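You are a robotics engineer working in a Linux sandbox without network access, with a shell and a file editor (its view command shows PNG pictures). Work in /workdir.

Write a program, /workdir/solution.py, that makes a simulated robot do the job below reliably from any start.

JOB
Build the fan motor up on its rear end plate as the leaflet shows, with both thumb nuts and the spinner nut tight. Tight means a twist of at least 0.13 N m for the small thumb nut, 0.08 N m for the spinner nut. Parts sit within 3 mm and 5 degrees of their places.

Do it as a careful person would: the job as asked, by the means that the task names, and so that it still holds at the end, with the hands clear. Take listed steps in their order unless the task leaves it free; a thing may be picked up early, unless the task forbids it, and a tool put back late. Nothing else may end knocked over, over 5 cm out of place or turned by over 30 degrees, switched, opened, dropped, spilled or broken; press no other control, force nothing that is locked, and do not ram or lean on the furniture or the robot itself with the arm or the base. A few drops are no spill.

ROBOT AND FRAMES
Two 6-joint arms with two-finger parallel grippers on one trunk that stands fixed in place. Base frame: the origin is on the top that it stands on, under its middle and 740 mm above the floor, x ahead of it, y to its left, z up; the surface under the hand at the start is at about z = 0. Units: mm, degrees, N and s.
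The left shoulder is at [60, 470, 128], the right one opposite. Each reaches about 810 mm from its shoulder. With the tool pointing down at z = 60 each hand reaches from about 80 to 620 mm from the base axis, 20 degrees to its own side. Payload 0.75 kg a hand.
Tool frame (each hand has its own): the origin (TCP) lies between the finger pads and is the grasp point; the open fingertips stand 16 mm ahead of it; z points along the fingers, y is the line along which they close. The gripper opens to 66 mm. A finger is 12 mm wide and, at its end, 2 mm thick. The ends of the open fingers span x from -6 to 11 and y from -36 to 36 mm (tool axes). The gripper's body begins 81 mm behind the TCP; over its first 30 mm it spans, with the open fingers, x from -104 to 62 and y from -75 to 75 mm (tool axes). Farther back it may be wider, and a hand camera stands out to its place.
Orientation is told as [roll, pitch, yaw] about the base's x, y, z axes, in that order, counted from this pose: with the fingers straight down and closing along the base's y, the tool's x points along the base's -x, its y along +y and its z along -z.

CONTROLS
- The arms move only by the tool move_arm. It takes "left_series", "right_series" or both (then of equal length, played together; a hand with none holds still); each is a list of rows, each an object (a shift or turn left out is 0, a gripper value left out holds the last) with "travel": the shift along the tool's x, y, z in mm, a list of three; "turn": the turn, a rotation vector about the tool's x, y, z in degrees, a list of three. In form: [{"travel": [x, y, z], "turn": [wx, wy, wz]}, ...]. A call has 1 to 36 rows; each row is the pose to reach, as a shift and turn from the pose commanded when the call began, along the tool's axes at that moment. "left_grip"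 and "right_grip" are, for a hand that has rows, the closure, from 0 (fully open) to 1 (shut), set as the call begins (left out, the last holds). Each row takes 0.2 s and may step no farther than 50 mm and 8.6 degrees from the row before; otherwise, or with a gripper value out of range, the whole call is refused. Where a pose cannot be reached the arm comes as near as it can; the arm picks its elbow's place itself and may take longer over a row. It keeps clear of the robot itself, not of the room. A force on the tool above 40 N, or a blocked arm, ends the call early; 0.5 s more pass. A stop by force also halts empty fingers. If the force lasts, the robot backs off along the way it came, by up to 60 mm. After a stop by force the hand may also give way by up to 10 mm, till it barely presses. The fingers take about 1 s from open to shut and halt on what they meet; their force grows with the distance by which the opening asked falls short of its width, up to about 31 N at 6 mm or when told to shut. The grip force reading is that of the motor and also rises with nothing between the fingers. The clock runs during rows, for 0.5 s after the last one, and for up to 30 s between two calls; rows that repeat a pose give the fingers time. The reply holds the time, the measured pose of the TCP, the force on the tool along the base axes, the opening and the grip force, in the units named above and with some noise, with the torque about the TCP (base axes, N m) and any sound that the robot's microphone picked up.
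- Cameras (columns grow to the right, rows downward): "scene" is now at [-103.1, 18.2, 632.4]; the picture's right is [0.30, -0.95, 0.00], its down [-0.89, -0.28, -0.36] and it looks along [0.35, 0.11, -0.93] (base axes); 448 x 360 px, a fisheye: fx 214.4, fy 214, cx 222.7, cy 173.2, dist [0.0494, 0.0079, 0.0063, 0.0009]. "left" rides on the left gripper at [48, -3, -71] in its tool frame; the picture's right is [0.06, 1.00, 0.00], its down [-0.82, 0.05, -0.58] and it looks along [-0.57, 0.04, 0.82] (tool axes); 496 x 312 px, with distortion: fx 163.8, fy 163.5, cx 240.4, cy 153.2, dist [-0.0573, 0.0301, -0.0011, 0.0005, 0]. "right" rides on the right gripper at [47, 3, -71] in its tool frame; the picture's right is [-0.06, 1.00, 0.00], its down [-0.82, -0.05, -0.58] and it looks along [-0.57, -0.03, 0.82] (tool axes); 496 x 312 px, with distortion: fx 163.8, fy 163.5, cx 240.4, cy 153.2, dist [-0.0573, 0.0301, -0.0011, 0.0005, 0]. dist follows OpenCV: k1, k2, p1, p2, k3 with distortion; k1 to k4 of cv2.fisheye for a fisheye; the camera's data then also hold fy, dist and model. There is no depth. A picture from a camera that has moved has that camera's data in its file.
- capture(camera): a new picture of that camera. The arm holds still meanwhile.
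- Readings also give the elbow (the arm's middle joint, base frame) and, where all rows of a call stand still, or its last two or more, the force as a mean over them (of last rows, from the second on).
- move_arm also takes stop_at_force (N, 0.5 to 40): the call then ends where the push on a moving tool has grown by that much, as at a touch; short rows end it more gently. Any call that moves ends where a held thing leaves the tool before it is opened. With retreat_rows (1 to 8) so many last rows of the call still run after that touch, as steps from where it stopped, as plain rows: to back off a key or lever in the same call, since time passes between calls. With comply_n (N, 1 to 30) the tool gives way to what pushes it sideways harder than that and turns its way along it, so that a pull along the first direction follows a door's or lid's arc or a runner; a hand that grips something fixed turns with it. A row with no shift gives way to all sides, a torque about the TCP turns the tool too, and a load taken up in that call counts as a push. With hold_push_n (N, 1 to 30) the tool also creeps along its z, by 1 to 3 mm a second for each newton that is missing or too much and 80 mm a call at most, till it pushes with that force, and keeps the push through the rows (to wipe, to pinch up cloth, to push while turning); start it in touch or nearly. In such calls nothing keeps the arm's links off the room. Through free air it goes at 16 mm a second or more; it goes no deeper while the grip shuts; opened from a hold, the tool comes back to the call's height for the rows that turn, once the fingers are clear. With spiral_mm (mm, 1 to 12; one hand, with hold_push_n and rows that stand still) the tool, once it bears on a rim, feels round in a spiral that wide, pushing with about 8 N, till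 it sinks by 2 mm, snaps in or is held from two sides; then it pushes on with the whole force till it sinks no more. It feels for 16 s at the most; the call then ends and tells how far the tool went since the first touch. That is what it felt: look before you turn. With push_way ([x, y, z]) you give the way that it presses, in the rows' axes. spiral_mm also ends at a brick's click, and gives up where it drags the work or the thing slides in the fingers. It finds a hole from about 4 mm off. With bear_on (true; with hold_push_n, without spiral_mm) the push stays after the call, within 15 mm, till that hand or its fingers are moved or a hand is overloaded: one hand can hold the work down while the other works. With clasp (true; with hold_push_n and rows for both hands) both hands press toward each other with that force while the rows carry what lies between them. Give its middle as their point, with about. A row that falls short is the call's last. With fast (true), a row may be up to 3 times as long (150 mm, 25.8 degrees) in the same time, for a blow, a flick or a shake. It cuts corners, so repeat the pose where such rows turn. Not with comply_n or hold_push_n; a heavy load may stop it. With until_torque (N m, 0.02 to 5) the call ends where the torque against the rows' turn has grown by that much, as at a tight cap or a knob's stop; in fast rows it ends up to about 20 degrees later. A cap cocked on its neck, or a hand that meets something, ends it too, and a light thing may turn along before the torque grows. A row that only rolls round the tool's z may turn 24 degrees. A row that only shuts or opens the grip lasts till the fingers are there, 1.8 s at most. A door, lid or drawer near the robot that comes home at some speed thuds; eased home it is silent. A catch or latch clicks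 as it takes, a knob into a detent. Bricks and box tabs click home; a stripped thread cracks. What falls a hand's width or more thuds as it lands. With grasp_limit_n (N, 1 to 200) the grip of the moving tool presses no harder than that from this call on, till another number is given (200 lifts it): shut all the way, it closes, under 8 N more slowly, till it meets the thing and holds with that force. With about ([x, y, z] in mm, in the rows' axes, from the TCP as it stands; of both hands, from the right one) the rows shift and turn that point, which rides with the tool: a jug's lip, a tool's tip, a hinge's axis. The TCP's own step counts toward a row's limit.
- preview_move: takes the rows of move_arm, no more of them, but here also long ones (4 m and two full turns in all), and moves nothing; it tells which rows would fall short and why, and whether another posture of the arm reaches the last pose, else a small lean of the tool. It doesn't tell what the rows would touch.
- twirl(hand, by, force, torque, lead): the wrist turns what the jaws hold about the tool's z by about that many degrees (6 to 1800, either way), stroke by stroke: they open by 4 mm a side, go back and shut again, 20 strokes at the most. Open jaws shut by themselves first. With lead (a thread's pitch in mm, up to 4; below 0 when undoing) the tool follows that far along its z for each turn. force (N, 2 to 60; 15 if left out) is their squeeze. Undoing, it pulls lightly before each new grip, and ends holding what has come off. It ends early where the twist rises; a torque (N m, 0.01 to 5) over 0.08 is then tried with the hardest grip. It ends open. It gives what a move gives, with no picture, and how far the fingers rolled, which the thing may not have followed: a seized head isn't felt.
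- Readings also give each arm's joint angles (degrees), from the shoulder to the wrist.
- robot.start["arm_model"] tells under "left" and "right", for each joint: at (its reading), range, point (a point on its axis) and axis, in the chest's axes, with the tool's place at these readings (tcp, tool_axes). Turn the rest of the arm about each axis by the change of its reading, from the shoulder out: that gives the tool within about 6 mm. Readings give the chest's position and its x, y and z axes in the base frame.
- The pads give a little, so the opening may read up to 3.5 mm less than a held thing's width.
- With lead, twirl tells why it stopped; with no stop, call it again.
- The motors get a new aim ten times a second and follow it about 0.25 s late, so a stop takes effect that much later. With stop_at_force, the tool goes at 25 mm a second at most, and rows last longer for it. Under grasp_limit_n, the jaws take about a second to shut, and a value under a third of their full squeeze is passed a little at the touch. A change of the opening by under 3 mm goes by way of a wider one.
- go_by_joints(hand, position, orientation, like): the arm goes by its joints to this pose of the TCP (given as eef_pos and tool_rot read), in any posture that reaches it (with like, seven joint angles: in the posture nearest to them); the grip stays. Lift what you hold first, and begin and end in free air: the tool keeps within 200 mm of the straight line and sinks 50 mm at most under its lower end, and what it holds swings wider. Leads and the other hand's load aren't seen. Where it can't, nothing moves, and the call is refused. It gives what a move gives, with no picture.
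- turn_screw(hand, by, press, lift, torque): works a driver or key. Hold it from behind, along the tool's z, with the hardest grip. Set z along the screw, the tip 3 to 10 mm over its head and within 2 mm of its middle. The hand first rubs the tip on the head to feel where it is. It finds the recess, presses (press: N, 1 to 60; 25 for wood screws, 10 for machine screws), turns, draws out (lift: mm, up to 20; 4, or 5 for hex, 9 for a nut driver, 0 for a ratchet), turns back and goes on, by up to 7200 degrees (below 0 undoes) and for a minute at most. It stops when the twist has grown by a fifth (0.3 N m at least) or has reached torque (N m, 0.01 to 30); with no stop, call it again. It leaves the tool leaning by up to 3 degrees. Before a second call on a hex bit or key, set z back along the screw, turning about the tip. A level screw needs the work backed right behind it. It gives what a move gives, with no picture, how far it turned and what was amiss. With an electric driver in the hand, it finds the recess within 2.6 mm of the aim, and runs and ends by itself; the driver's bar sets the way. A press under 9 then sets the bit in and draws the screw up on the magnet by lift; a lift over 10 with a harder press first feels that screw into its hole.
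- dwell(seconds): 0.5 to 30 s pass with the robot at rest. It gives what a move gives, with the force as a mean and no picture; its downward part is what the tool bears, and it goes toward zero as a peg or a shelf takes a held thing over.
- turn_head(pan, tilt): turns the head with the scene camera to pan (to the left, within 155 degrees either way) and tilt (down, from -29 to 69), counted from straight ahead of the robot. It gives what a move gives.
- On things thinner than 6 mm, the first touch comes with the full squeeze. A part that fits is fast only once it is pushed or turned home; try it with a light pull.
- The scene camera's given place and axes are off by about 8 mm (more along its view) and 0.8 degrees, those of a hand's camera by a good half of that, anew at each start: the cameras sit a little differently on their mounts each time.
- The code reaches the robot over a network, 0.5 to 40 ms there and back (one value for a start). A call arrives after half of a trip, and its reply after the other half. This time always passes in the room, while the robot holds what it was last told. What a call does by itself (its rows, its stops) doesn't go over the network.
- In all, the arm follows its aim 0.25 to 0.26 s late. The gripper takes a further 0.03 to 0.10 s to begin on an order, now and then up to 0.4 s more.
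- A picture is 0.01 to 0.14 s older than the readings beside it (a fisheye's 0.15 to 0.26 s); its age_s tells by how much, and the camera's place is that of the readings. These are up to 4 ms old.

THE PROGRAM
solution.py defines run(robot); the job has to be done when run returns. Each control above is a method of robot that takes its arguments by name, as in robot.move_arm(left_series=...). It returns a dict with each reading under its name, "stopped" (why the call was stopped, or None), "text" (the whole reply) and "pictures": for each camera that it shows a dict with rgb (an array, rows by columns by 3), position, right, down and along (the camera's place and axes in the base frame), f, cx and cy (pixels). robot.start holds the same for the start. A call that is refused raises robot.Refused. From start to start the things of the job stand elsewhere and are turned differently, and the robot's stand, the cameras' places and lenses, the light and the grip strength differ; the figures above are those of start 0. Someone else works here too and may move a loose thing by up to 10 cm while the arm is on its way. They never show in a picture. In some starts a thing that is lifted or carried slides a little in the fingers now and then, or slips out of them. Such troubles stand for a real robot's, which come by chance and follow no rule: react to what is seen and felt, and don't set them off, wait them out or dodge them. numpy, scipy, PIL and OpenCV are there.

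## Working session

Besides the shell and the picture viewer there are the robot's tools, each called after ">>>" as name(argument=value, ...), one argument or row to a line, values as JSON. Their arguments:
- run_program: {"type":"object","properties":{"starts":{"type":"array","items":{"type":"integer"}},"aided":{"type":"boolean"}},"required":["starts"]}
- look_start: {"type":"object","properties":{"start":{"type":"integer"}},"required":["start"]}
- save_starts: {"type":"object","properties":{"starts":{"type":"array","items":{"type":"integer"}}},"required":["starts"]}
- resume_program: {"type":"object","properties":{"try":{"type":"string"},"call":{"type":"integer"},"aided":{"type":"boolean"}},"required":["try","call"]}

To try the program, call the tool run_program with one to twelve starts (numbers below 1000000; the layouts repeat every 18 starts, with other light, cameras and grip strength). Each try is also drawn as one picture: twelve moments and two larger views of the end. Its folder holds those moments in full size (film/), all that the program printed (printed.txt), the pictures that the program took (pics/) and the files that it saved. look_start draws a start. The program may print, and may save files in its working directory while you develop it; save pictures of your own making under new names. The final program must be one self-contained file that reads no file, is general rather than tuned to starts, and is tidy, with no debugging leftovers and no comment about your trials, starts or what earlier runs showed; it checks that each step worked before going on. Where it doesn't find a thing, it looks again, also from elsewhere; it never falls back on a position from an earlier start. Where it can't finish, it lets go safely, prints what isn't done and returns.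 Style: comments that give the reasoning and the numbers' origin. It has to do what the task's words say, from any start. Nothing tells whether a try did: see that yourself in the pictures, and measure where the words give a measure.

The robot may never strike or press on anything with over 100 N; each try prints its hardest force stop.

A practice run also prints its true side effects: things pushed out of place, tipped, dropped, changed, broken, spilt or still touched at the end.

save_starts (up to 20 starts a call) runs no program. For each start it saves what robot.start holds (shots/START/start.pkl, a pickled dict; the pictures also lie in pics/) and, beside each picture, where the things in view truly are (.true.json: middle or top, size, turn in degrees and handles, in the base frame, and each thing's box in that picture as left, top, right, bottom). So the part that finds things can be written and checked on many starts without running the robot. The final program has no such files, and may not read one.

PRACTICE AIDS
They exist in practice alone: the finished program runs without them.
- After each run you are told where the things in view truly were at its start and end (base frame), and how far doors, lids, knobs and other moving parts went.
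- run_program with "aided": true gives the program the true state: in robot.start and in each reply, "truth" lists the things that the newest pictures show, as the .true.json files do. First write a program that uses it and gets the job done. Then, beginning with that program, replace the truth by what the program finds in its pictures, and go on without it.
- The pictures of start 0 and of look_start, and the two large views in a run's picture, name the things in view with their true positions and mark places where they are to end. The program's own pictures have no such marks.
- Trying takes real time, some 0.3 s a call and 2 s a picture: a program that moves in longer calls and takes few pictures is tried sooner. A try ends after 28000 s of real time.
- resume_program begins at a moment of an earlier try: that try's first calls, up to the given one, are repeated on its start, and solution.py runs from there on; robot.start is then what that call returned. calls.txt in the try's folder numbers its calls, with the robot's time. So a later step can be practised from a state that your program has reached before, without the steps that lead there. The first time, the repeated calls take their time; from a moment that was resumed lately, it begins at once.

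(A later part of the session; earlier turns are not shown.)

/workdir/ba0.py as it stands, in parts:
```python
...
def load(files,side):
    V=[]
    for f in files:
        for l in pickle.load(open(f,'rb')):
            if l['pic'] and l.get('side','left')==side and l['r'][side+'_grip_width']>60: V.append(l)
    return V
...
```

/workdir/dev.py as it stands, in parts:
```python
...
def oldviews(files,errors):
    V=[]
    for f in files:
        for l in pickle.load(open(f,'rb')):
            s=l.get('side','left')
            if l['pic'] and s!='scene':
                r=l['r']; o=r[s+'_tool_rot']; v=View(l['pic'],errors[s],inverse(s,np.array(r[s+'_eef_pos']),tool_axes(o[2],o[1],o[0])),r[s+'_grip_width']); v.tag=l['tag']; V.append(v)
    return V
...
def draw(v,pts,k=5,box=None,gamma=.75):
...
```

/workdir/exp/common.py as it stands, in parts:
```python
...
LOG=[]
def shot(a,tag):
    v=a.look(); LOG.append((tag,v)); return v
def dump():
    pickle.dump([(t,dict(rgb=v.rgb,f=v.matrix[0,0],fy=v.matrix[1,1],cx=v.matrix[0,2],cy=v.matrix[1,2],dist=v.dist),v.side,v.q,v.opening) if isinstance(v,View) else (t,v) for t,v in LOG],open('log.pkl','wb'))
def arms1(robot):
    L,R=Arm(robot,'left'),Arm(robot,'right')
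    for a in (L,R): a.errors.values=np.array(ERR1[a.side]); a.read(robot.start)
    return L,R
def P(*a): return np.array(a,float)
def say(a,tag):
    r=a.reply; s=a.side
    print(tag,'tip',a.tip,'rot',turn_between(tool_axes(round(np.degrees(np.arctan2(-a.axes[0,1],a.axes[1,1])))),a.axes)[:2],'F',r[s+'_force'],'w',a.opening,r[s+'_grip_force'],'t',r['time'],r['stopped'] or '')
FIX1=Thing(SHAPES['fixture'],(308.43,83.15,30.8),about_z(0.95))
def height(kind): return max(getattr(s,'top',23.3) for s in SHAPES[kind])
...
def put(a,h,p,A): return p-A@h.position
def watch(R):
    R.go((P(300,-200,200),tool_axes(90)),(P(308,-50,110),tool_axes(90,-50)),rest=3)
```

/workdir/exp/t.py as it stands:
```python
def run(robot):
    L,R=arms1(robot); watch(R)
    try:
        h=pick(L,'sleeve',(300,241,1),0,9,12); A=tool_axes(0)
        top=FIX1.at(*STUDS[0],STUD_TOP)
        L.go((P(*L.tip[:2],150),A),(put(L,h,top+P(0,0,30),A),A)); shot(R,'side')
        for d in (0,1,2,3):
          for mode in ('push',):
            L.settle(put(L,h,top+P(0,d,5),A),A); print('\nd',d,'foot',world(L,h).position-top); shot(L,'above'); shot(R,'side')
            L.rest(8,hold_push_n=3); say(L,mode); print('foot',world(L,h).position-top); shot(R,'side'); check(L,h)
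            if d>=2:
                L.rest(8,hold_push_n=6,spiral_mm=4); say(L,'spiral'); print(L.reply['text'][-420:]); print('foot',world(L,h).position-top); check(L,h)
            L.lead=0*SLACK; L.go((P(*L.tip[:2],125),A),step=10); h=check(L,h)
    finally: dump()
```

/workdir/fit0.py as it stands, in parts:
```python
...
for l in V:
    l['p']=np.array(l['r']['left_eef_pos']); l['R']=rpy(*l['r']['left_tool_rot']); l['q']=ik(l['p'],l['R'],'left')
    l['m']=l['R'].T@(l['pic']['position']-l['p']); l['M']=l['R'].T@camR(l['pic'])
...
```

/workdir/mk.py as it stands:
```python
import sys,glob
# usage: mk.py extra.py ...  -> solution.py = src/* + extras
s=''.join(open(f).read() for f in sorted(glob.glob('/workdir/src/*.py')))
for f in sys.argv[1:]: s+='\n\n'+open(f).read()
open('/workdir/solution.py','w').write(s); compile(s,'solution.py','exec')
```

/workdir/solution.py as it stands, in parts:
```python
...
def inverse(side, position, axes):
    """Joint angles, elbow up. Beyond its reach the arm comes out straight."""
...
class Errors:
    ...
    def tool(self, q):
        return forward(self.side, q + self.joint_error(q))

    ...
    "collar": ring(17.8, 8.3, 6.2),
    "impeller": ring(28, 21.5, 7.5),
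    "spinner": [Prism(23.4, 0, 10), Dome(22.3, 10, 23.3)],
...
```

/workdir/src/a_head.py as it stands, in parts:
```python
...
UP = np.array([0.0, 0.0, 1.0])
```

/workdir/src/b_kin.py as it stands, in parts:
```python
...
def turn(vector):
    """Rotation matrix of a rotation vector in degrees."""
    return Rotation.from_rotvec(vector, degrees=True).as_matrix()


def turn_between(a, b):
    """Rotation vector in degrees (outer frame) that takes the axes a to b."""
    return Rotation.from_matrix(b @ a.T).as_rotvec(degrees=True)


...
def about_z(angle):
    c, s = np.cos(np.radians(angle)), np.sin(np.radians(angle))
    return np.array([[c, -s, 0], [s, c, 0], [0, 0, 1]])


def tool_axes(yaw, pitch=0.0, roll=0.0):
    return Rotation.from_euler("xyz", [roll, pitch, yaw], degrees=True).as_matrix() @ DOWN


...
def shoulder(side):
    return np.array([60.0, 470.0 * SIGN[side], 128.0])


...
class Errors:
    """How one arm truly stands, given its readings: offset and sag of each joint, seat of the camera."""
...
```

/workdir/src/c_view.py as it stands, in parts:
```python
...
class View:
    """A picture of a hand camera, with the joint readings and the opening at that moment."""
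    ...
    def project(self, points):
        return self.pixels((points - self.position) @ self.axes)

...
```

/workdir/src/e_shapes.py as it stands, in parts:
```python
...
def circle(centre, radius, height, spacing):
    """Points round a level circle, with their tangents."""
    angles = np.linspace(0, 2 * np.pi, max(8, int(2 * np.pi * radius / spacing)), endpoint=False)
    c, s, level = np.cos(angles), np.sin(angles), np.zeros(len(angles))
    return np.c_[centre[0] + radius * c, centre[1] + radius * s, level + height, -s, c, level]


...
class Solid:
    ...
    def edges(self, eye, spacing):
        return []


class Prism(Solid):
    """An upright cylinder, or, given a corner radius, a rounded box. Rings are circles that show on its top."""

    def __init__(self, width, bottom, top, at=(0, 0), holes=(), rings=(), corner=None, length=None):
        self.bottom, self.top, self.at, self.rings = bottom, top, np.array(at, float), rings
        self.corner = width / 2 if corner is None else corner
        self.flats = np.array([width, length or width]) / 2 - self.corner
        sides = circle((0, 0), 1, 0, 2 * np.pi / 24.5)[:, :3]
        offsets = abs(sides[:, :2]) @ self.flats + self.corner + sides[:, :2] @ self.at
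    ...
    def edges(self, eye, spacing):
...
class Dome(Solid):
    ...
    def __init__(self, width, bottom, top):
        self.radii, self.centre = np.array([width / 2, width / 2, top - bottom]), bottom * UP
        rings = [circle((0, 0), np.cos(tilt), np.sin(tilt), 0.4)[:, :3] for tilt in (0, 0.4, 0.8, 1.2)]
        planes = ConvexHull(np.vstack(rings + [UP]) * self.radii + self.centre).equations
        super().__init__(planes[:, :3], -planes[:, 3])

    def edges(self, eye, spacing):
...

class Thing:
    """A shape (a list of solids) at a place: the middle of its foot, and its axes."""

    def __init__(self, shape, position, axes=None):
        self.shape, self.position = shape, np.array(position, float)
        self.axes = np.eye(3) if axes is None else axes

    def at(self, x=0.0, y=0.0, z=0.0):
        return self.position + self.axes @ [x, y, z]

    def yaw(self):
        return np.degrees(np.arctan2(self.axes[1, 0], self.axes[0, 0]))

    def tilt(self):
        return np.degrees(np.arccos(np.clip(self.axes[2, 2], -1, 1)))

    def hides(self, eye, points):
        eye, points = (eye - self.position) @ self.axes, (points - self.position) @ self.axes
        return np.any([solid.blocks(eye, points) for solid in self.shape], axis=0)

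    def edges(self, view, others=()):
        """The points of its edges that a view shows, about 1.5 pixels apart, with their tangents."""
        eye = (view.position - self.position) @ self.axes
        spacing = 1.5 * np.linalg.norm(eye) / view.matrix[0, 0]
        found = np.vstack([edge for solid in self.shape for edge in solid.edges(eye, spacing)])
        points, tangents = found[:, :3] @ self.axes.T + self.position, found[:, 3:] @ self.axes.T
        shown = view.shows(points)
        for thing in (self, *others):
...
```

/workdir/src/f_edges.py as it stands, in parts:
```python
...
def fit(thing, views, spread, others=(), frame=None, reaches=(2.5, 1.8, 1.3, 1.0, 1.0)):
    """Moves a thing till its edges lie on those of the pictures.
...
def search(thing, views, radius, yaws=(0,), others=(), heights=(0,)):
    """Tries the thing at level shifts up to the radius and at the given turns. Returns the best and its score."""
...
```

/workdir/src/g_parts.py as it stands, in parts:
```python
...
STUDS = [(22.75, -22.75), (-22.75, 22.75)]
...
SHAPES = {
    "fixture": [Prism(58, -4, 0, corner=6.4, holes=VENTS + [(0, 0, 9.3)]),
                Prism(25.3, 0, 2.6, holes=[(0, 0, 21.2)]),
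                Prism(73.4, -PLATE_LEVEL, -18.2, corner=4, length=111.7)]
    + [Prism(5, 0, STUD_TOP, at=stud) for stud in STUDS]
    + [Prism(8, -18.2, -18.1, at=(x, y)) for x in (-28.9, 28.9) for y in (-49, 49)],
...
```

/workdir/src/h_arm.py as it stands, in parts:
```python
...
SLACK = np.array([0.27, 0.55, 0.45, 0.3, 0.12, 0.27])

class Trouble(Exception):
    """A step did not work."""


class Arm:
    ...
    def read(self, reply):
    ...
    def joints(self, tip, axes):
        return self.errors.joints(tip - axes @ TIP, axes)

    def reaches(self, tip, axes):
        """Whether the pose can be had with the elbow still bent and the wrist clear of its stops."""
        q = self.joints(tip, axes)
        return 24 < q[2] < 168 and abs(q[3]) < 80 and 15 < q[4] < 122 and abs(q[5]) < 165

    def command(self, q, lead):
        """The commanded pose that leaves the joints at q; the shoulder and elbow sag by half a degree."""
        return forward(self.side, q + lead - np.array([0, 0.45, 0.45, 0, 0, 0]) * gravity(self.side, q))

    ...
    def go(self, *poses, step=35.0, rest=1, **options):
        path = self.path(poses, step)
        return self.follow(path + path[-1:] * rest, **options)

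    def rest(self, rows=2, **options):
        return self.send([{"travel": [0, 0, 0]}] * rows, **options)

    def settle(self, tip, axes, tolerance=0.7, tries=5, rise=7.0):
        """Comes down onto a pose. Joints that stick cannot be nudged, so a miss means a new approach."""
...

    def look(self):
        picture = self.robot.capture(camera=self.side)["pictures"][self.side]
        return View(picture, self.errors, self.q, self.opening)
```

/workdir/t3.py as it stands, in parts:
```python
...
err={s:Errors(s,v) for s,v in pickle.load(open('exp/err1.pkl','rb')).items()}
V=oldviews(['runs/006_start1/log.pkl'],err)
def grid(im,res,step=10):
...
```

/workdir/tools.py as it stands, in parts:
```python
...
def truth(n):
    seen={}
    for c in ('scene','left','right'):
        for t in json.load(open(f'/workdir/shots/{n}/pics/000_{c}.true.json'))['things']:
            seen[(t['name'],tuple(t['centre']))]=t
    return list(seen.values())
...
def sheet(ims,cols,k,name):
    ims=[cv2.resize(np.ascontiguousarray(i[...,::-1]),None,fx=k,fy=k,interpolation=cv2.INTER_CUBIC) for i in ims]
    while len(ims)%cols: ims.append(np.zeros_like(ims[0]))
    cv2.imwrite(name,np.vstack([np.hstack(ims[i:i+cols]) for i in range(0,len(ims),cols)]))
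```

```bash
cd /workdir; head -12 runs/010_start1/printed.txt; cat >> dev.py <<'E'
def newlog(path,errors=None):
    if errors is None:
        E=pickle.load(open('/workdir/exp/err1.pkl','rb')); errors={s:Errors(s,E[s]) for s in E}
    out=[]
    for e in pickle.load(open(path,'rb')):
        if len(e)==5: v=View(e[1],errors[e[2]],e[3],e[4]); v.tag=e[0]; v.fit=None; out.append(v)
        elif e[0]=='fit': out[-1].fit=e[1]
    return out
def crop(v,p,h,size=400,pts=None):
    c=v.project(np.array([p],float))[0]; d=np.linalg.norm(v.position-p); r=h*164/d*1.15
    return cv2.resize(draw(v,np.zeros((0,2)) if pts is None else pts,size/(2*r),(c[0]-r,c[1]-r,2*r,2*r)),(size,size))
E
python -c "
from dev import *
V=newlog('runs/010_start1/log.pkl'); print([v.tag for v in V]); F=Thing(SHAPES['fixture'],(308.43,83.15,30.8),about_z(0.95))
ims=[]
for v in V[1:9]:
    if v.side=='left': ims.append(crop(v,v.tool_position+v.tool_axes@[3,0,25],35,pts=Thing(SHAPES['sleeve'],*v.fit).edges(v)[0] if v.fit else F.edges(v)[0]))
    else: ims.append(crop(v,np.array([325,60,100]),45,pts=F.edges(v)[0][::2]))
sheet(ims,4,1,'v/a.png')
"
```

```text
sleeve [299.45 241.26   0.98] -0.00018941614987390143 score 0.66 share 0.87
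off [-0.17 -0.08  0.25] [-0.85 -0.79  0.2 ]
shut tip [299.02 240.25   9.95] rot [-0.21  0.12] F [1.2, 0.0, 4.6] w 10.7 30.9 t 17.6 
lifted tip [299.87 241.05  35.41] rot [ 0.15 -0.21] F [0.7, 0.9, -3.0] w 10.7 30.7 t 19.4 
held in hand [-0.58  0.62  9.8 ] moved [-0.13  0.62  0.83] tilt [ 0.22  1.18 -0.04] share 0.57

d 0 foot [0.23 0.28 5.24]
push tip [331.06  59.7   96.21] rot [ 0.   -0.19] F [0.2, -0.1, 1.4] w 10.7 31.0 t 30.2 
foot [  0.11  -0.46 -14.39]
held in hand [-0.96  0.51 10.4 ] moved [-0.38 -0.11  0.6 ] tilt [ 0.88 -0.09 -0.13] share 0.73
held in hand [-1.01  0.37 10.7 ] moved [-0.43 -0.25  0.9 ] tilt [ 0.33  0.36 -0.07] share 0.61

['before sleeve', 'held', 'side', 'above', 'side', 'side', 'held', 'held', 'above', 'side', 'side', 'held', 'held', 'above', 'side', 'side', 'held', 'held', 'held', 'above', 'side', 'side', 'held', 'held', 'held']
```

View /workdir/v/a.png

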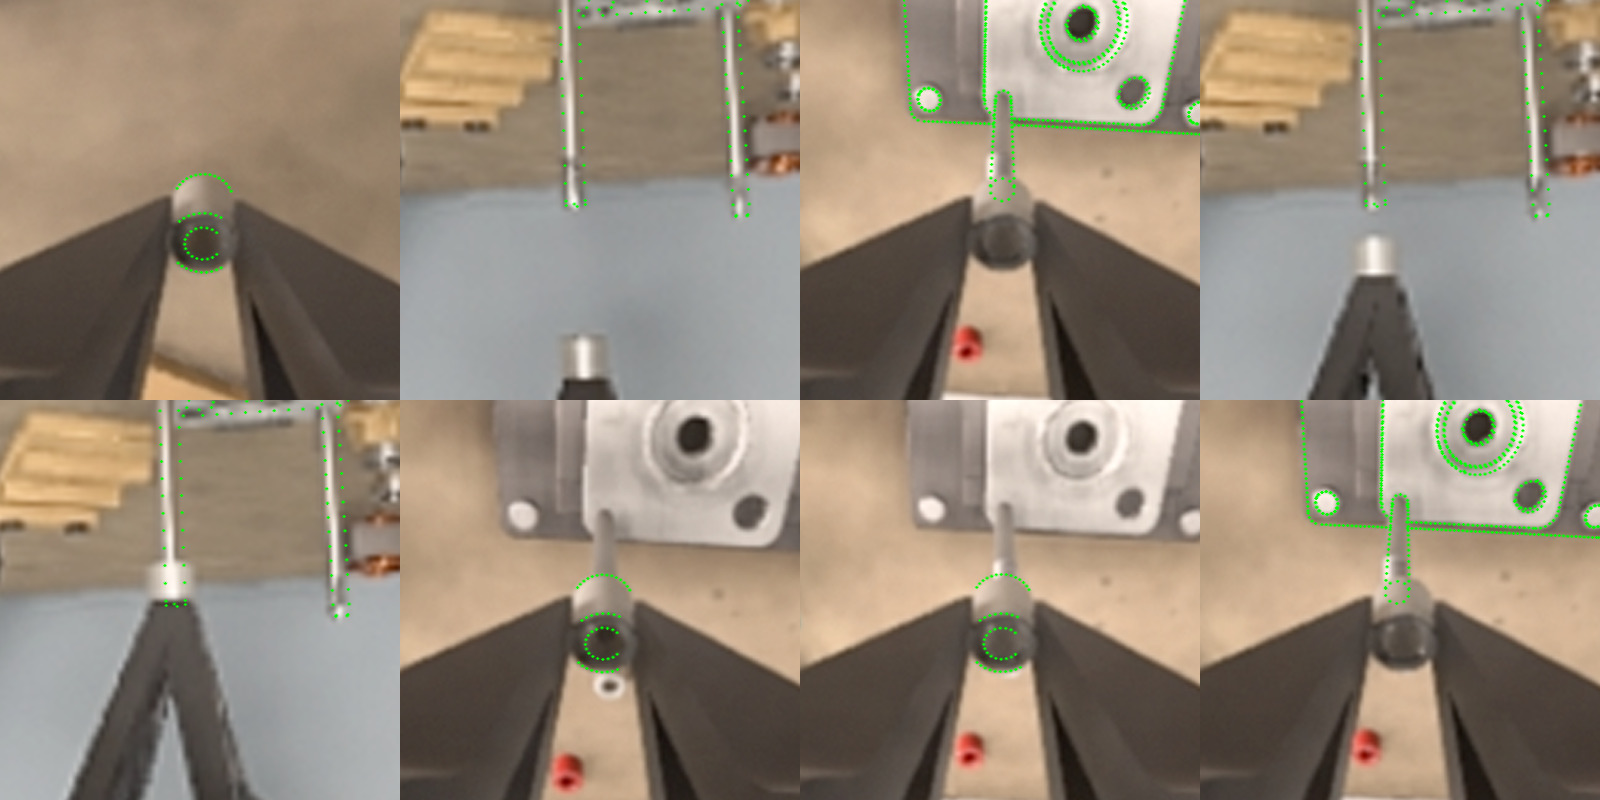

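```bash
cd /workdir
cat > t4.py <<'E'
from dev import *
for n in range(18):
    T=truth(n); d={}
    for t in T: d.setdefault(t['name'].split()[-1] if t['name']!='spinner nut' else 'spinner',[]).append([int(x) for x in t['centre'][:2]])
    print(n,*[f"{k[:4]}{d.get(k)}".replace(' ','') for k in ('block','rotor','stator','plate','impeller','bearing','washer')])
E=pickle.load(open('exp/err1.pkl','rb'))
errors={s:Errors(s,E[s]) for s in E}
log=pickle.load(open('runs/006_start1/log.pkl','rb'))
V=oldviews(['runs/006_start1/log.pkl'],errors); ims=[]
for i in (5,6,7):
    r=log[i]['r']; o=r['left_tool_rot']; p,A=errors['left'].tool(inverse('left',np.array(r['left_eef_pos']),tool_axes(o[2],o[1],o[0])))
    g=np.array([(x,0,z) for x in range(-100,101,20) for z in range(-125,16,20)]+[(48,-3,-71)]*1,float)
    if i==5: g=g[:,[1,0,2]]
    ims.append(crop(V[i],p+A@[0,0,-55],85,530,pts=p+g@A.T))
sheet(ims,3,1,'v/a.png')
E
python t4.py
```

```text
0 blocNone roto[[343,-190]] stat[[425,357]] plat[[374,105]] impe[[413,-85]] bear[[121,87],[123,141]] wash[[365,280],[331,267]]
1 blocNone roto[[172,173]] stat[[233,408]] plat[[244,116]] impe[[392,-91]] bear[[256,190],[246,243]] wash[[449,275],[418,292]]
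2 bloc[[275,-95]] roto[[127,54]] stat[[389,3]] plat[[224,333]] impe[[415,-138]] bear[[253,178],[270,229]] wash[[406,241],[370,242]]
3 blocNone roto[[232,188]] stat[[72,290]] plat[[221,481]] impe[[382,9]] bear[[279,294],[273,347]] washNone
4 blocNone roto[[102,52]] stat[[215,112]] plat[[420,116]] impe[[404,-61]] bear[[269,239],[281,292]] wash[[433,253],[397,254]]
5 bloc[[275,-45]] roto[[252,134]] stat[[110,33]] plat[[328,351]] impe[[403,-111]] bear[[158,189],[177,240]] washNone
6 bloc[[275,-95]] roto[[365,-1]] stat[[319,254]] plat[[174,-77]] impe[[389,-131]] bear[[213,39],[219,92]] wash[[428,220],[392,220]]
7 blocNone roto[[310,-189]] stat[[364,397]] plat[[201,98]] impe[[395,-62]] bear[[246,190],[245,244]] washNone
8 blocNone roto[[298,156]] stat[[397,392]] plat[[153,274]] impe[[351,-154]] bear[[222,238],[230,291]] wash[[407,236],[372,228]]
9 blocNone roto[[246,88]] stat[[139,130]] plat[[442,264]] impe[[389,-45]] bear[[337,159],[339,213]] washNone
10 blocNone roto[[183,80]] stat[[62,206]] plat[[359,293]] impe[[395,-72]] bear[[272,215],[271,269]] washNone
11 blocNone roto[[139,-147]] stat[[259,196]] plat[[376,306]] impe[[345,-94]] bear[[175,168],[173,222]] wash[[378,220],[342,220]]
12 bloc[[265,-315]] roto[[40,-122]] stat[[105,328]] plat[[282,309]] impe[[250,-165]] bearNone wash[[384,278],[348,272]]
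13 bloc[[225,-95]] roto[[151,-335]] stat[[108,101]] plat[[361,333]] impe[[335,-125]] bear[[276,199],[255,249]] wash[[381,222],[345,224]]
14 blocNone roto[[210,69]] stat[[283,322]] plat[[342,150]] impe[[336,-139]] bear[[186,132],[180,185]] wash[[363,105],[331,89]]
15 blocNone roto[[111,38]] stat[[121,179]] plat[[262,187]] impe[[337,-142]] bear[[194,124],[191,177]] wash[[389,187],[353,192]]
16 blocNone roto[[133,238]] stat[[169,33]] plat[[337,308]] impe[[372,-165]] bear[[224,163],[200,212]] wash[[350,278],[315,269]]
17 blocNone roto[[297,215]] stat[[178,327]] plat[[394,294]] impe[[389,-126]] bear[[225,133],[205,183]] washNone
```

View /workdir/v/a.png

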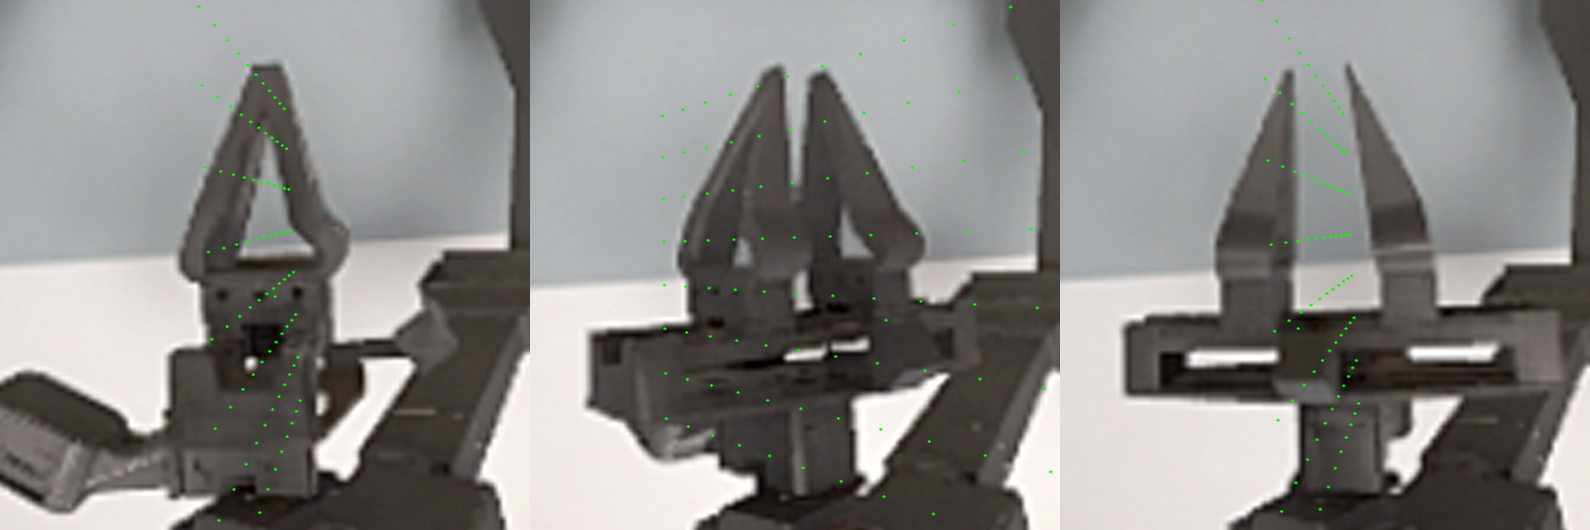

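```bash
cd /workdir
python - <<'E'
s=open('src/e_shapes.py').read()
s=s.replace('''class Prism(Solid):''','''def hull(points):
    planes = np.unique(ConvexHull(points).equations.round(4), axis=0)
    return planes[:, :3], -planes[:, 3]


class Prism(Solid):''')
s=s.replace('''        planes = ConvexHull(np.vstack(rings + [UP]) * self.radii + self.centre).equations
        super().__init__(planes[:, :3], -planes[:, 3])
''','''        super().__init__(*hull(np.vstack(rings + [UP]) * self.radii + self.centre))
''')
s=s.replace('''class Thing:
    """A shape (a list of solids) at a place: the middle of its foot, and its axes."""

    def __init__(self, shape, position, axes=None):
        self.shape, self.position = shape, np.array(position, float)
        self.axes = np.eye(3) if axes is None else axes
''','''class Thing:
    """A shape (a list of solids) at a place: the middle of its foot, and its axes."""

    def __init__(self, shape, position, axes=None):
        self.shape, self.position = shape, np.array(position, float)
        self.axes = np.eye(3) if axes is None else axes

    def within(self, origin, axes):
        """The thing as told in another frame."""
        return Thing(self.shape, (self.position - origin) @ axes, axes.T @ self.axes)

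    def out_of(self, origin, axes):
        """The thing, so far told in another frame, as told in the base frame."""
        return Thing(self.shape, origin + axes @ self.position, axes @ self.axes)

    def cloud(self):
        """Points on its surface, about 5 mm apart."""
        found = [edge for solid in self.shape for edge in solid.edges(np.array([1e3, 0, 0]), 5.0)]
        return np.vstack(found)[:, :3] @ self.axes.T + self.position
''')
open('src/e_shapes.py','w').write(s)
s=open('src/h_arm.py').read()
s=s.replace('''    def command(self, q, lead):''','''    def leaned(self, tip, axes):
        """These axes, leaning away from the shoulder as far as it takes to reach the point."""
        outward = (tip - shoulder(self.side)) * [1, 1, 0]
        hinge = np.cross(outward, UP) / np.linalg.norm(outward)
        for angle in range(0, 42, 2):
            if self.joints(tip, turn(angle * hinge) @ axes)[2] > STRAIGHTEST:
                break
        return turn(angle * hinge) @ axes

    def command(self, q, lead):''').replace("return 24 < q[2] < 168","return STRAIGHTEST < q[2] < 168")
s=s.replace('''

class Trouble''','''STRAIGHTEST = 26.0          # the elbow's reading; at 11 degrees the arm is stretched out


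class Trouble''',1)
s=s.replace('''    def look(self):''','''    def press(self, newtons, distance=0.0, **options):
        """Sinks straight down till the tool bears on something with that force, or for about that distance."""
        start, axes = self.command(self.q, self.lead)
        way = (self.command(self.joints(self.tip - 30 * UP, self.axes), self.lead)[0] - start) @ axes
        # Through free air it goes 3 mm a row.
        self.rest(int(np.clip(distance / 3 + 2, 2, 36)), hold_push_n=newtons,
                  push_way=(way / np.linalg.norm(way)).tolist(), **options)
        return self.reply

    def look(self):''')
open('src/h_arm.py','w').write(s)
E
cat > src/i_room.py <<'E'


# ---------------------------------------------------------------- clearances

def box(x, y, z):
    return hull(np.array([(a, b, c) for a in x for b in y for c in z], float))


# The hand's outline, counted from the middle between the fingertips. A finger (y from its pad) is
# measured from pictures; the body is as the robot's data give it.
FINGER = hull(np.array([(x, y, z) for xs, ys, z in [((-6, 6), (0, 2), 0.5), ((-18, 13), (3, 18), -35),
                                                    ((-28, 26), (5, 28), -58), ((-28, 26), (5, 28), -96)]
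                        for x in xs for y in ys], float))
BODY = [box((-30, 26), (-76, 76), (-150, -88)), box((-108, 0), (-30, 30), (-160, -94)),
        box((20, 66), (-15, 15), (-105, -88)), box((41, 66), (-15, 15), (-105, -70)),
        box((-40, 40), (-40, 40), (-260, -120))]


def clearance(tip, axes, opening, cloud):
    """How near the hand comes to a cloud of points (below 0: it would hit one)."""
    local = (cloud - tip) @ axes
    local = local[(abs(local[:, :2]) < 150).all(1) & (local[:, 2] < 40)]
    if not len(local):
        return 40.0
    mirrored = np.c_[local[:, 0], abs(local[:, 1]) - opening / 2, local[:, 2]]
    return min(40.0, *[(points @ normals.T - offsets).max(1).min()
                       for points, (normals, offsets) in [(mirrored, FINGER)] + [(local, body) for body in BODY]])


def post(x, y, radius, top):
    return np.vstack([circle((x, y), radius, z, 10.0)[:, :3] for z in np.arange(top, 0, -15.0)])


# The robot's own mast and the feet of its arms.
OWN_PARTS = np.vstack([post(0, 0, 48, 45), post(0, 0, 30, 450)] + [post(60, y, 105, 30) for y in (-470, 470)]
                      + [post(60, y, 60, 170) for y in (-470, 470)])
E
cat > exp/t.py <<'E'
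GRASP={'bearing':(22,3.8),'sleeve':(12,10),'stator':(58,15),'rotor':(7,82),'spacer':(14,6),'plate':(58,2.5),'washer':(14.5,-1.5),'nut':(16.5,6),'collar':(18,2.5),'impeller':(28,17),'spinner':(23.5,3.5)}
def travel(a,tip,axes,high=175,**kw):
    p0=P(*a.tip[:2],max(high,a.tip[2])); p1=P(*tip[:2],high); low=P(*a.tip[:2],a.tip[2]+25); poses=[]
    if a.tip[2]<high-25 and a.reaches(low,a.axes): poses.append((low,a.axes))
    poses+=[(p0,a.leaned(p0,a.axes)),(p1,a.leaned(p1,axes)),(tip,a.leaned(tip,axes))]
    a.go(*poses,rest=2,**kw)
def check(a,h,tag='held',others=()):
    v=shot(a,tag); t,sh=fit(h.out_of(a.tip,a.axes),[v],[1.5,.7,.15,1,2,2],frame=a.axes,others=others); h2=t.within(a.tip,a.axes); LOG.append(('fit',(t.position,t.axes)))
    print(tag,'in hand',h2.position,'moved',h2.position-h.position,'tilt',turn_between(h.axes,h2.axes),'share %.2f'%sh); return h2
def pick(a,kind,p,yaw,pyaw=0,tilt=(0,0,0),high=175):
    width,gz=GRASP[kind]; p=P(*p); H=height(kind); t=Thing(SHAPES[kind],p,turn(tilt)@about_z(pyaw)); square=kind in('stator','plate')
    travel(a,p+P(0,0,H+22),tool_axes(yaw),high,opening=min(66,width+36))
    v=shot(a,'before '+kind); t,sc=search(t,[v],8); t,sh=fit(t,[v],[2,2,.3,0,0,3] if kind!='plate' else [2,2,1,3,3,3]); print('\n'+kind,t.position,t.yaw(),'score %.2f share %.2f'%(sc,sh)); LOG.append(('fit',(t.position,t.axes)))
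    A=t.axes@tool_axes(90*round((yaw-t.yaw())/90)) if square else tool_axes(yaw)
    a.go((t.at(z=H+4),a.leaned(t.at(z=H+4),A)),opening=min(66,width+16),rest=2); a.settle(t.at(z=min(H+3,gz+15)),A,1.0); a.go((t.at(z=gz+1),A),step=5); off=a.tip-t.at(z=gz)
    if np.abs(off).max()>.8: off=a.settle(t.at(z=gz),A,.6,rise=5)
    a.rest(1,opening=0); say(a,'shut'); h=t.within(a.tip,a.axes); h.position[1]=0
    up=a.tip+P(0,0,20); a.go((up,a.leaned(up,A)),step=7,rest=2); say(a,'lifted')
    return check(a,h)
def setdown(a,kind,h,p,yaw,high=175):
    A=tool_axes(yaw); travel(a,put(a,h,P(*p)+P(0,0,12),A),A,high); a.settle(put(a,h,P(*p)+P(0,0,4),A),A,1.5); a.press(2,8); say(a,'down'); t=h.out_of(a.tip,a.axes); print('foot',t.position,'tilt',t.tilt())
    a.rest(3,opening=GRASP[kind][0]+16); a.lead=0*SLACK; up=P(*a.tip[:2],height(kind)+15); a.go((up,a.leaned(up,A)),step=12); return t.position
def place(a,kind,h,at,seat,entry,yaw,watcher=None,high=175,release=True):
    goal=FIX1.at(*at,seat); top=FIX1.at(*at,entry); A=tool_axes(yaw)
    if kind in('stator','plate'):
        A=min((FIX1.axes@about_z(k)@h.axes.T for k in (0,180)),key=lambda M:np.linalg.norm(turn_between(M,A)))
    elif kind=='rotor': A=turn(np.degrees(np.cross(A@h.axes[:,2],UP)))@A
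    travel(a,put(a,h,top+P(0,0,12),A),A,high); h2=check(a,h,'over')
    for attempt in range(3):
        a.settle(put(a,h2,top+P(0,0,4),A),A); print('foot',h2.out_of(a.tip,a.axes).position-top)
        if watcher: shot(watcher,'side '+kind)
        if not release: return h2,A
        while True:
            z=a.tip[2]; left=h.out_of(a.tip,a.axes).position[2]-goal[2]; a.press(3,left+3); say(a,'press'); f=h.out_of(a.tip,a.axes).position-goal; print('foot-goal',f)
            if f[2]<1.5 or z-a.tip[2]<2: break
        if f[2]>2:
            a.press(6,spiral_mm=3); say(a,'spiral'); f=h.out_of(a.tip,a.axes).position-goal; print('foot-goal',f)
        check(a,h,'seated')
        if watcher: shot(watcher,'side '+kind)
        if f[2]<4: break
        a.lead=0*SLACK; a.go((put(a,h2,top+P(0,0,10),A),A),step=8)
    a.rest(3,opening=min(66,GRASP[kind][0]+10)); a.lead=0*SLACK; a.go((P(*a.tip[:2],max(125,a.tip[2]+30,top[2]+25)),A),step=15,rest=2); shot(a,'after '+kind)
def run(robot):
    L,R=arms1(robot); watch(R); S=STUDS; C=(0,0)
    try:
        place(L,'bearing',pick(L,'bearing',(253.5,193,17.5),12),C,0,3,-45,R)
        place(L,'sleeve',pick(L,'sleeve',(300,241,1),0),S[0],0,70,-45,R)
        place(L,'sleeve',pick(L,'sleeve',(402,68,1),0),S[1],0,70,-45,R)
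        place(L,'stator',pick(L,'stator',(227.3,411,1),-7,172.8),C,8,62,0,R)
        place(L,'rotor',pick(L,'rotor',(169.2,173.8,1),0),C,-9.5,19,-45,R,high=205)
        place(L,'spacer',pick(L,'spacer',(459,51,1),-90),C,35.5,117.5,-45,R)
        place(L,'bearing',pick(L,'bearing',(242.5,245.5,17.5),12),C,48,117.5,-45,R)
    finally: dump()
E
python mk.py exp/common.py exp/t.py
```

```text
(no output)
```

>>> run_program(
  starts=[1],
)

```text
start 1: the program ran to its end; ended at 260 s after 168 calls; force stops 0; side effects: none; picture: runs/011_start1/film.png
truly, at the start (base frame, mm): motor bearing middle [256.0, 190.0, 21.0], turned -78.0 degrees; motor bearing middle [246.0, 243.0, 21.0], turned -78.0 degrees; stud sleeve middle [293.0, -113.0, 8.0], turned 32.0 degrees; stud sleeve middle [303.0, 238.0, 8.0], turned -110.0 degrees; stud sleeve middle [171.0, -12.0, 8.0], turned 135.0 degrees; stud sleeve middle [403.0, 63.0, 8.0], turned -2.0 degrees; wound stator middle [233.0, 408.0, 18.0], turned 82.0 degrees; motor rotor middle [172.0, 173.0, 64.0], turned -126.0 degrees; shaft spacer middle [460.0, 46.0, 7.0], turned 66.0 degrees; front end plate middle [244.0, 116.0, 9.0], turned -172.0 degrees; fibre washer middle [449.0, 275.0, 18.0], turned -118.0 degrees; fibre washer middle [418.0, 292.0, 18.0], turned -118.0 degrees; drive collar middle [182.0, -146.0, 5.0], turned 83.0 degrees; fan impeller middle [392.0, -91.0, 11.0], turned 106.0 degrees; small thumb nut middle [236.0, 23.0, 7.0], turned 53.0 degrees; small thumb nut middle [218.0, -117.0, 7.0], turned -163.0 degrees
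truly, at the end (base frame, mm): motor bearing middle [310.0, 80.0, 83.0], turned -135.0 degrees; stud sleeve middle [333.0, 57.0, 38.0], turned -156.0 degrees; stud sleeve middle [171.0, -12.0, 8.0], turned 135.0 degrees; wound stator middle [310.0, 80.0, 56.0], turned 90.0 degrees; motor rotor middle [310.0, 80.0, 85.0], turned -172.0 degrees; shaft spacer middle [309.0, 79.0, 73.0], turned 111.0 degrees; front end plate middle [244.0, 116.0, 9.0], turned -172.0 degrees; fibre washer middle [449.0, 275.0, 18.0], turned -118.0 degrees; fibre washer middle [418.0, 292.0, 18.0], turned -118.0 degrees; drive collar middle [182.0, -146.0, 5.0], turned 83.0 degrees; fan impeller middle [392.0, -91.0, 11.0], turned 106.0 degrees; small thumb nut middle [236.0, 23.0, 7.0], turned 53.0 degrees; small thumb nut middle [218.0, -117.0, 7.0], turned -163.0 degrees; spinner nut middle [113.0, -5.0, 12.0], turned -34.0 degrees; rotor block middle [275.0, -45.0, 13.0], turned -90.0 degrees; bearing rest middle [251.0, 217.0, 9.0], turned -78.0 degrees
ted in hand [-0.87  0.6  15.26] moved [-0.2  -0.18  0.14] tilt [ 0.65 -0.18  0.08] share 0.45

rotor [169.12 174.08   1.  ] 0.00013361030359089037 score 0.53 share 0.56
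shut tip [169.23 173.85  83.06] rot [0.03 0.21] F [0.6, -0.8, 4.5] w 6.6 31.0 t 172.7 
lifted tip [169.49 173.61 103.68] rot [ 0.31 -0.01] F [1.5, 0.0, -4.7] w 6.6 31.1 t 174.2 
held in hand [-0.74 -0.21 82.06] moved [-0.56 -0.21  0.  ] tilt [ 0.37 -0.23  0.01] share 0.69
over in hand [-1.57 -0.39 82.1 ] moved [-0.83 -0.18  0.04] tilt [ 0.34 -0.43  0.02] share 0.66
foot [-0.08 -0.45  4.1 ]
press tip [307.47  82.65 110.12] rot [ 0.33 -0.14] F [1.0, 0.1, 0.7] w 6.6 31.6 t 184.9 
foot-goal [-0.39 -0.69  6.76]
press tip [308.17  81.39 103.63] rot [ 0.03 -0.41] F [2.6, -3.9, 11.2] w 6.6 30.1 t 186.4 
foot-goal [ 0.7  -2.39  0.27]
seated in hand [-0.83  0.45 82.06] moved [-0.09  0.66  0.  ] tilt [-0.31  0.3  -0.  ] share 0.49

spacer [459.32  50.51   1.12] 9.573004647652893e-05 score 0.63 share 0.76
shut tip [458.49  49.92   5.65] rot [0.09 0.15] F [2.0, -1.7, 3.4] w 12.6 30.9 t 204.4 
lifted tip [458.38  49.08  28.34] rot [-0.11  0.16] F [-1.7, 1.5, -2.4] w 12.5 31.7 t 206.0 
held in hand [0.4  0.39 4.5 ] moved [-0.18  0.39 -0.03] tilt [-0.34 -0.26 -0.  ] share 0.49
over in hand [0.28 0.49 4.52] moved [-0.12  0.1   0.02] tilt [-0.05 -4.01  0.02] share 0.65
foot [-0.07  0.38  4.49]
press tip [307.9   82.45  87.72] rot [-0.39 -0.53] F [0.7, 0.5, 2.4] w 12.6 30.7 t 218.6 
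foot-goal [-0.5  -0.17 16.92]
press tip [307.85  81.96  72.15] rot [-0.45 -0.6 ] F [0.4, 0.8, 7.3] w 12.6 30.9 t 220.7 
foot-goal [-0.54 -0.67  1.34]
seated in hand [0.62 0.63 4.5 ] moved [ 0.22  0.24 -0.  ] tilt [ 0.35  2.8  -0.07] share 0.45

bearing [241.65 246.07  17.64] -0.0002807700837674565 score 0.69 share 0.74
shut tip [240.8  245.74  22.05] rot [0.08 0.21] F [1.2, -0.5, 2.0] w 20.7 31.4 t 241.3 
lifted tip [243.33 246.49  43.52] rot [ 0.16 -0.49] F [1.2, 0.5, -3.9] w 21.0 30.9 t 242.9 
held in hand [-0.55  0.29  4.53] moved [0.37 0.29 0.13] tilt [ 0.21  1.13 -0.  ] share 0.58
over in hand [-1.25  0.47  4.46] moved [-0.7   0.18 -0.07] tilt [-0.31 -5.76 -0.11] share 0.65
foot [0.38 0.14 2.66]
press tip [307.19  83.28  94.49] rot [0.14 0.09] F [0.3, 0.0, 2.7] w 21.0 31.1 t 254.9 
foot-goal [-0.66 -0.04 11.16]
press tip [307.78  82.34  83.6 ] rot [-0.08 -0.12] F [1.3, -0.9, 7.8] w 21.0 31.0 t 256.6 
foot-goal [-0.06 -1.    0.27]
seated in hand [-1.12  0.39  4.5 ] moved [-0.57  0.11 -0.04] tilt [ 0.1  -4.82 -0.01] share 0.46
```

```bash
cd /workdir; head -48 runs/011_start1/printed.txt | cut -c1-150; python -c "
from dev import *
V=newlog('runs/011_start1/log.pkl'); F=Thing(SHAPES['fixture'],(308.43,83.15,30.8),about_z(0.95))
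ims=[crop(v,F.at(z=30),55,320) for v in V if v.tag.startswith('after')]+[crop(v,F.at(z=45),65,320) for v in V if v.tag.startswith('side')][1::2]
sheet(ims,5,1,'v/a.png')
"
```

```text
bearing [253.4  192.99  17.6 ] -6.8262840659499215e-06 score 0.69 share 0.71
shut tip [252.71 192.67  20.37] rot [-0.06  0.47] F [-0.1, -0.3, 3.1] w 20.4 31.6 t 20.2 
lifted tip [253.85 192.79  40.69] rot [ 0.06 -0.44] F [0.4, -0.4, -3.7] w 20.4 31.6 t 21.7 
held in hand [-0.29  0.51  2.84] moved [0.47 0.51 0.07] tilt [-0.68  1.17  0.02] share 0.59
over in hand [-0.81  0.38  2.88] moved [-0.52 -0.12  0.03] tilt [-0.13  0.83  0.  ] share 0.50
foot [ 0.52 -0.31  4.56]
press tip [307.89  83.11  34.99] rot [-0.19 -0.12] F [0.8, 1.4, 10.7] w 20.4 30.4 t 35.7 
foot-goal [0.03 0.11 1.35]
seated in hand [-0.93  0.77  2.83] moved [-0.63  0.26 -0.01] tilt [ 0.3   0.39 -0.02] share 0.21

sleeve [299.27 241.44   1.02] -2.4277873096854758e-05 score 0.65 share 0.85
shut tip [298.31 241.45  11.68] rot [-0.1   0.11] F [1.3, -0.4, 3.3] w 11.0 31.4 t 56.2 
lifted tip [299.23 241.69  33.02] rot [ 0.26 -0.12] F [-0.5, 0.4, -2.7] w 11.0 31.7 t 57.7 
held in hand [-0.93  0.77 10.68] moved [0.05 0.77 0.03] tilt [ 0.47  0.92 -0.02] share 0.60
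over in hand [-1.64  0.37 10.68] moved [-0.71 -0.4   0.  ] tilt [-0.92 -1.72 -0.04] share 0.48
foot [ 0.53 -0.07  5.06]
press tip [330.43  61.11  50.03] rot [ 0.02 -0.53] F [1.8, -1.0, 2.5] w 11.0 31.7 t 75.5 
foot-goal [0.17 0.22 8.56]
press tip [330.43  61.33  41.5 ] rot [ 0.02 -0.53] F [0.9, -0.2, 5.8] w 11.0 31.5 t 77.0 
foot-goal [0.18 0.44 0.03]
seated in hand [-1.28  0.77 10.69] moved [-0.35  0.    0.01] tilt [ 0.23 -1.16 -0.01] share 0.46

sleeve [401.07  66.97   1.02] -0.00020893342298096927 score 0.66 share 0.81
shut tip [401.47  68.47  10.85] rot [ 0.38 -0.35] F [-2.1, 3.5, 2.2] w 10.8 31.1 t 91.5 
lifted tip [401.62  68.42  26.74] rot [0.1  0.09] F [0.6, -0.6, -2.3] w 10.8 30.7 t 93.1 
held in hand [0.3  0.22 9.81] moved [-0.17  0.22  0.  ] tilt [-0.12  1.49  0.02] share 0.51
over in hand [-0.24  0.3   9.79] moved [-0.53  0.09 -0.02] tilt [ 0.3  -1.68 -0.02] share 0.53
foot [ 0.24 -0.51  4.24]
press tip [285.17 104.9   73.11] rot [ 0.19 -0.1 ] F [0.6, 0.9, 2.2] w 10.8 30.8 t 106.8 
foot-goal [-0.18 -0.22 32.49]
press tip [285.18 105.14  59.55] rot [ 0.2  -0.11] F [0.4, 0.7, 2.2] w 10.8 31.3 t 109.9 
foot-goal [-0.17  0.02 18.93]
press tip [285.09 105.17  50.6 ] rot [ 0.2  -0.11] F [0.5, 0.1, 2.2] w 10.8 31.3 t 112.3 
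foot-goal [-0.26  0.05  9.99]
press tip [285.   105.1   43.47] rot [ 0.21 -0.12] F [0.8, 1.0, 2.3] w 10.8 31.3 t 114.0 
foot-goal [-0.35 -0.02  2.86]
press tip [285.19 105.21  41.06] rot [ 0.21 -0.12] F [0.7, 0.3, 6.2] w 10.8 31.0 t 115.1 
foot-goal [-0.15  0.09  0.44]
seated in hand [2.41 0.19 9.81] moved [ 2.11 -0.03 -0.  ] tilt [-0.27  4.97  0.14] share 0.62

stator [227.46 410.97   0.91] 173.16496273890812 score 0.51 share 0.49
shut tip [226.82 410.06  15.82] rot [-0.06  0.44] F [1.2, 1.3, 3.8] w 57.5 31.1 t 132.5 
lifted tip [228.44 411.55  37.77] rot [ 0.08 -0.74] F [0.9, -0.1, -5.9] w 57.5 31.0 t 134.1 
held in hand [-0.67  0.78 15.11] moved [-0.04  0.78  0.21] tilt [-0.34 -0.27  0.36] share 0.48
over in hand [-0.76  0.57 15.18] moved [-0.09 -0.2   0.07] tilt [ 0.3   0.14 -0.23] share 0.48
foot [0.06 0.44 3.7 ]
press tip [307.94  83.11  66.51] rot [-0.39  0.48] F [1.2, -0.6, -1.0] w 57.5 31.7 t 153.3 
```

View /workdir/v/a.png

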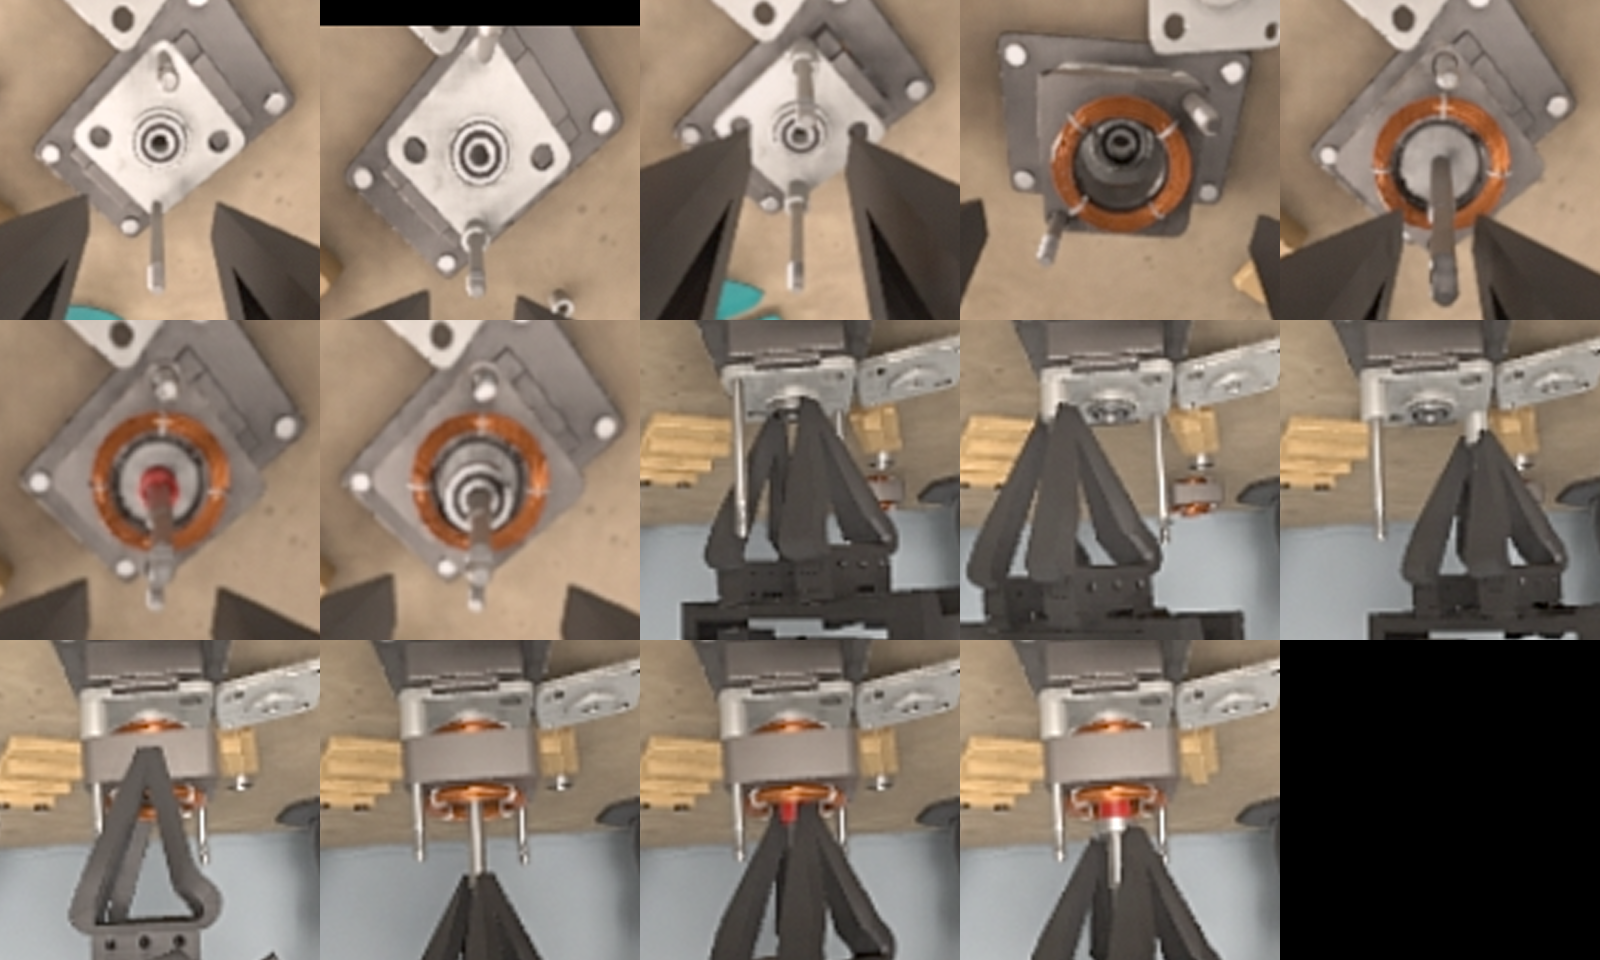

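```bash
cd /workdir; tail -3 runs/011_start1/calls.txt | cut -c1-150
python - <<'E'
s=open('exp/t.py').read(); s=s[:s.index('def run(')]
open('exp/manip.py','w').write(s)
open('exp/t.py','w').write('''def run(robot):
    L,R=arms1(robot); S=STUDS; C=(0,0)
    try:
        place(L,'sleeve',pick(L,'sleeve',(171,-11,1),-45),S[0],36,70,-45,R)
        travel(L,P(300,300,175),tool_axes(0))
        R.go((P(300,-150,175),tool_axes(60)))
        p=setdown(R,'sleeve',pick(R,'sleeve',(294,-110,1),0),(175,-5,1),60); travel(R,P(250,-200,175),tool_axes(60)); watch(R)
        place(L,'sleeve',pick(L,'sleeve',p,-45),S[1],36,70,-45,R)
        place(L,'plate',pick(L,'plate',(243.3,118.2,3.3),98,98.6,(0.3,-6.5,0)),C,49,117,0,R)
        place(L,'washer',pick(L,'washer',(445.3,281,17.6),-28),S[0],56,70,-45,R)
        place(L,'washer',pick(L,'washer',(413.5,297.5,17.6),-28),S[1],56,70,-45,R)
    finally: dump()
''')
E
python mk.py exp/common.py exp/manip.py exp/t.py
```

```text
166 258.0 s move_arm
167 260.4 s move_arm
168 260.4 s capture
```

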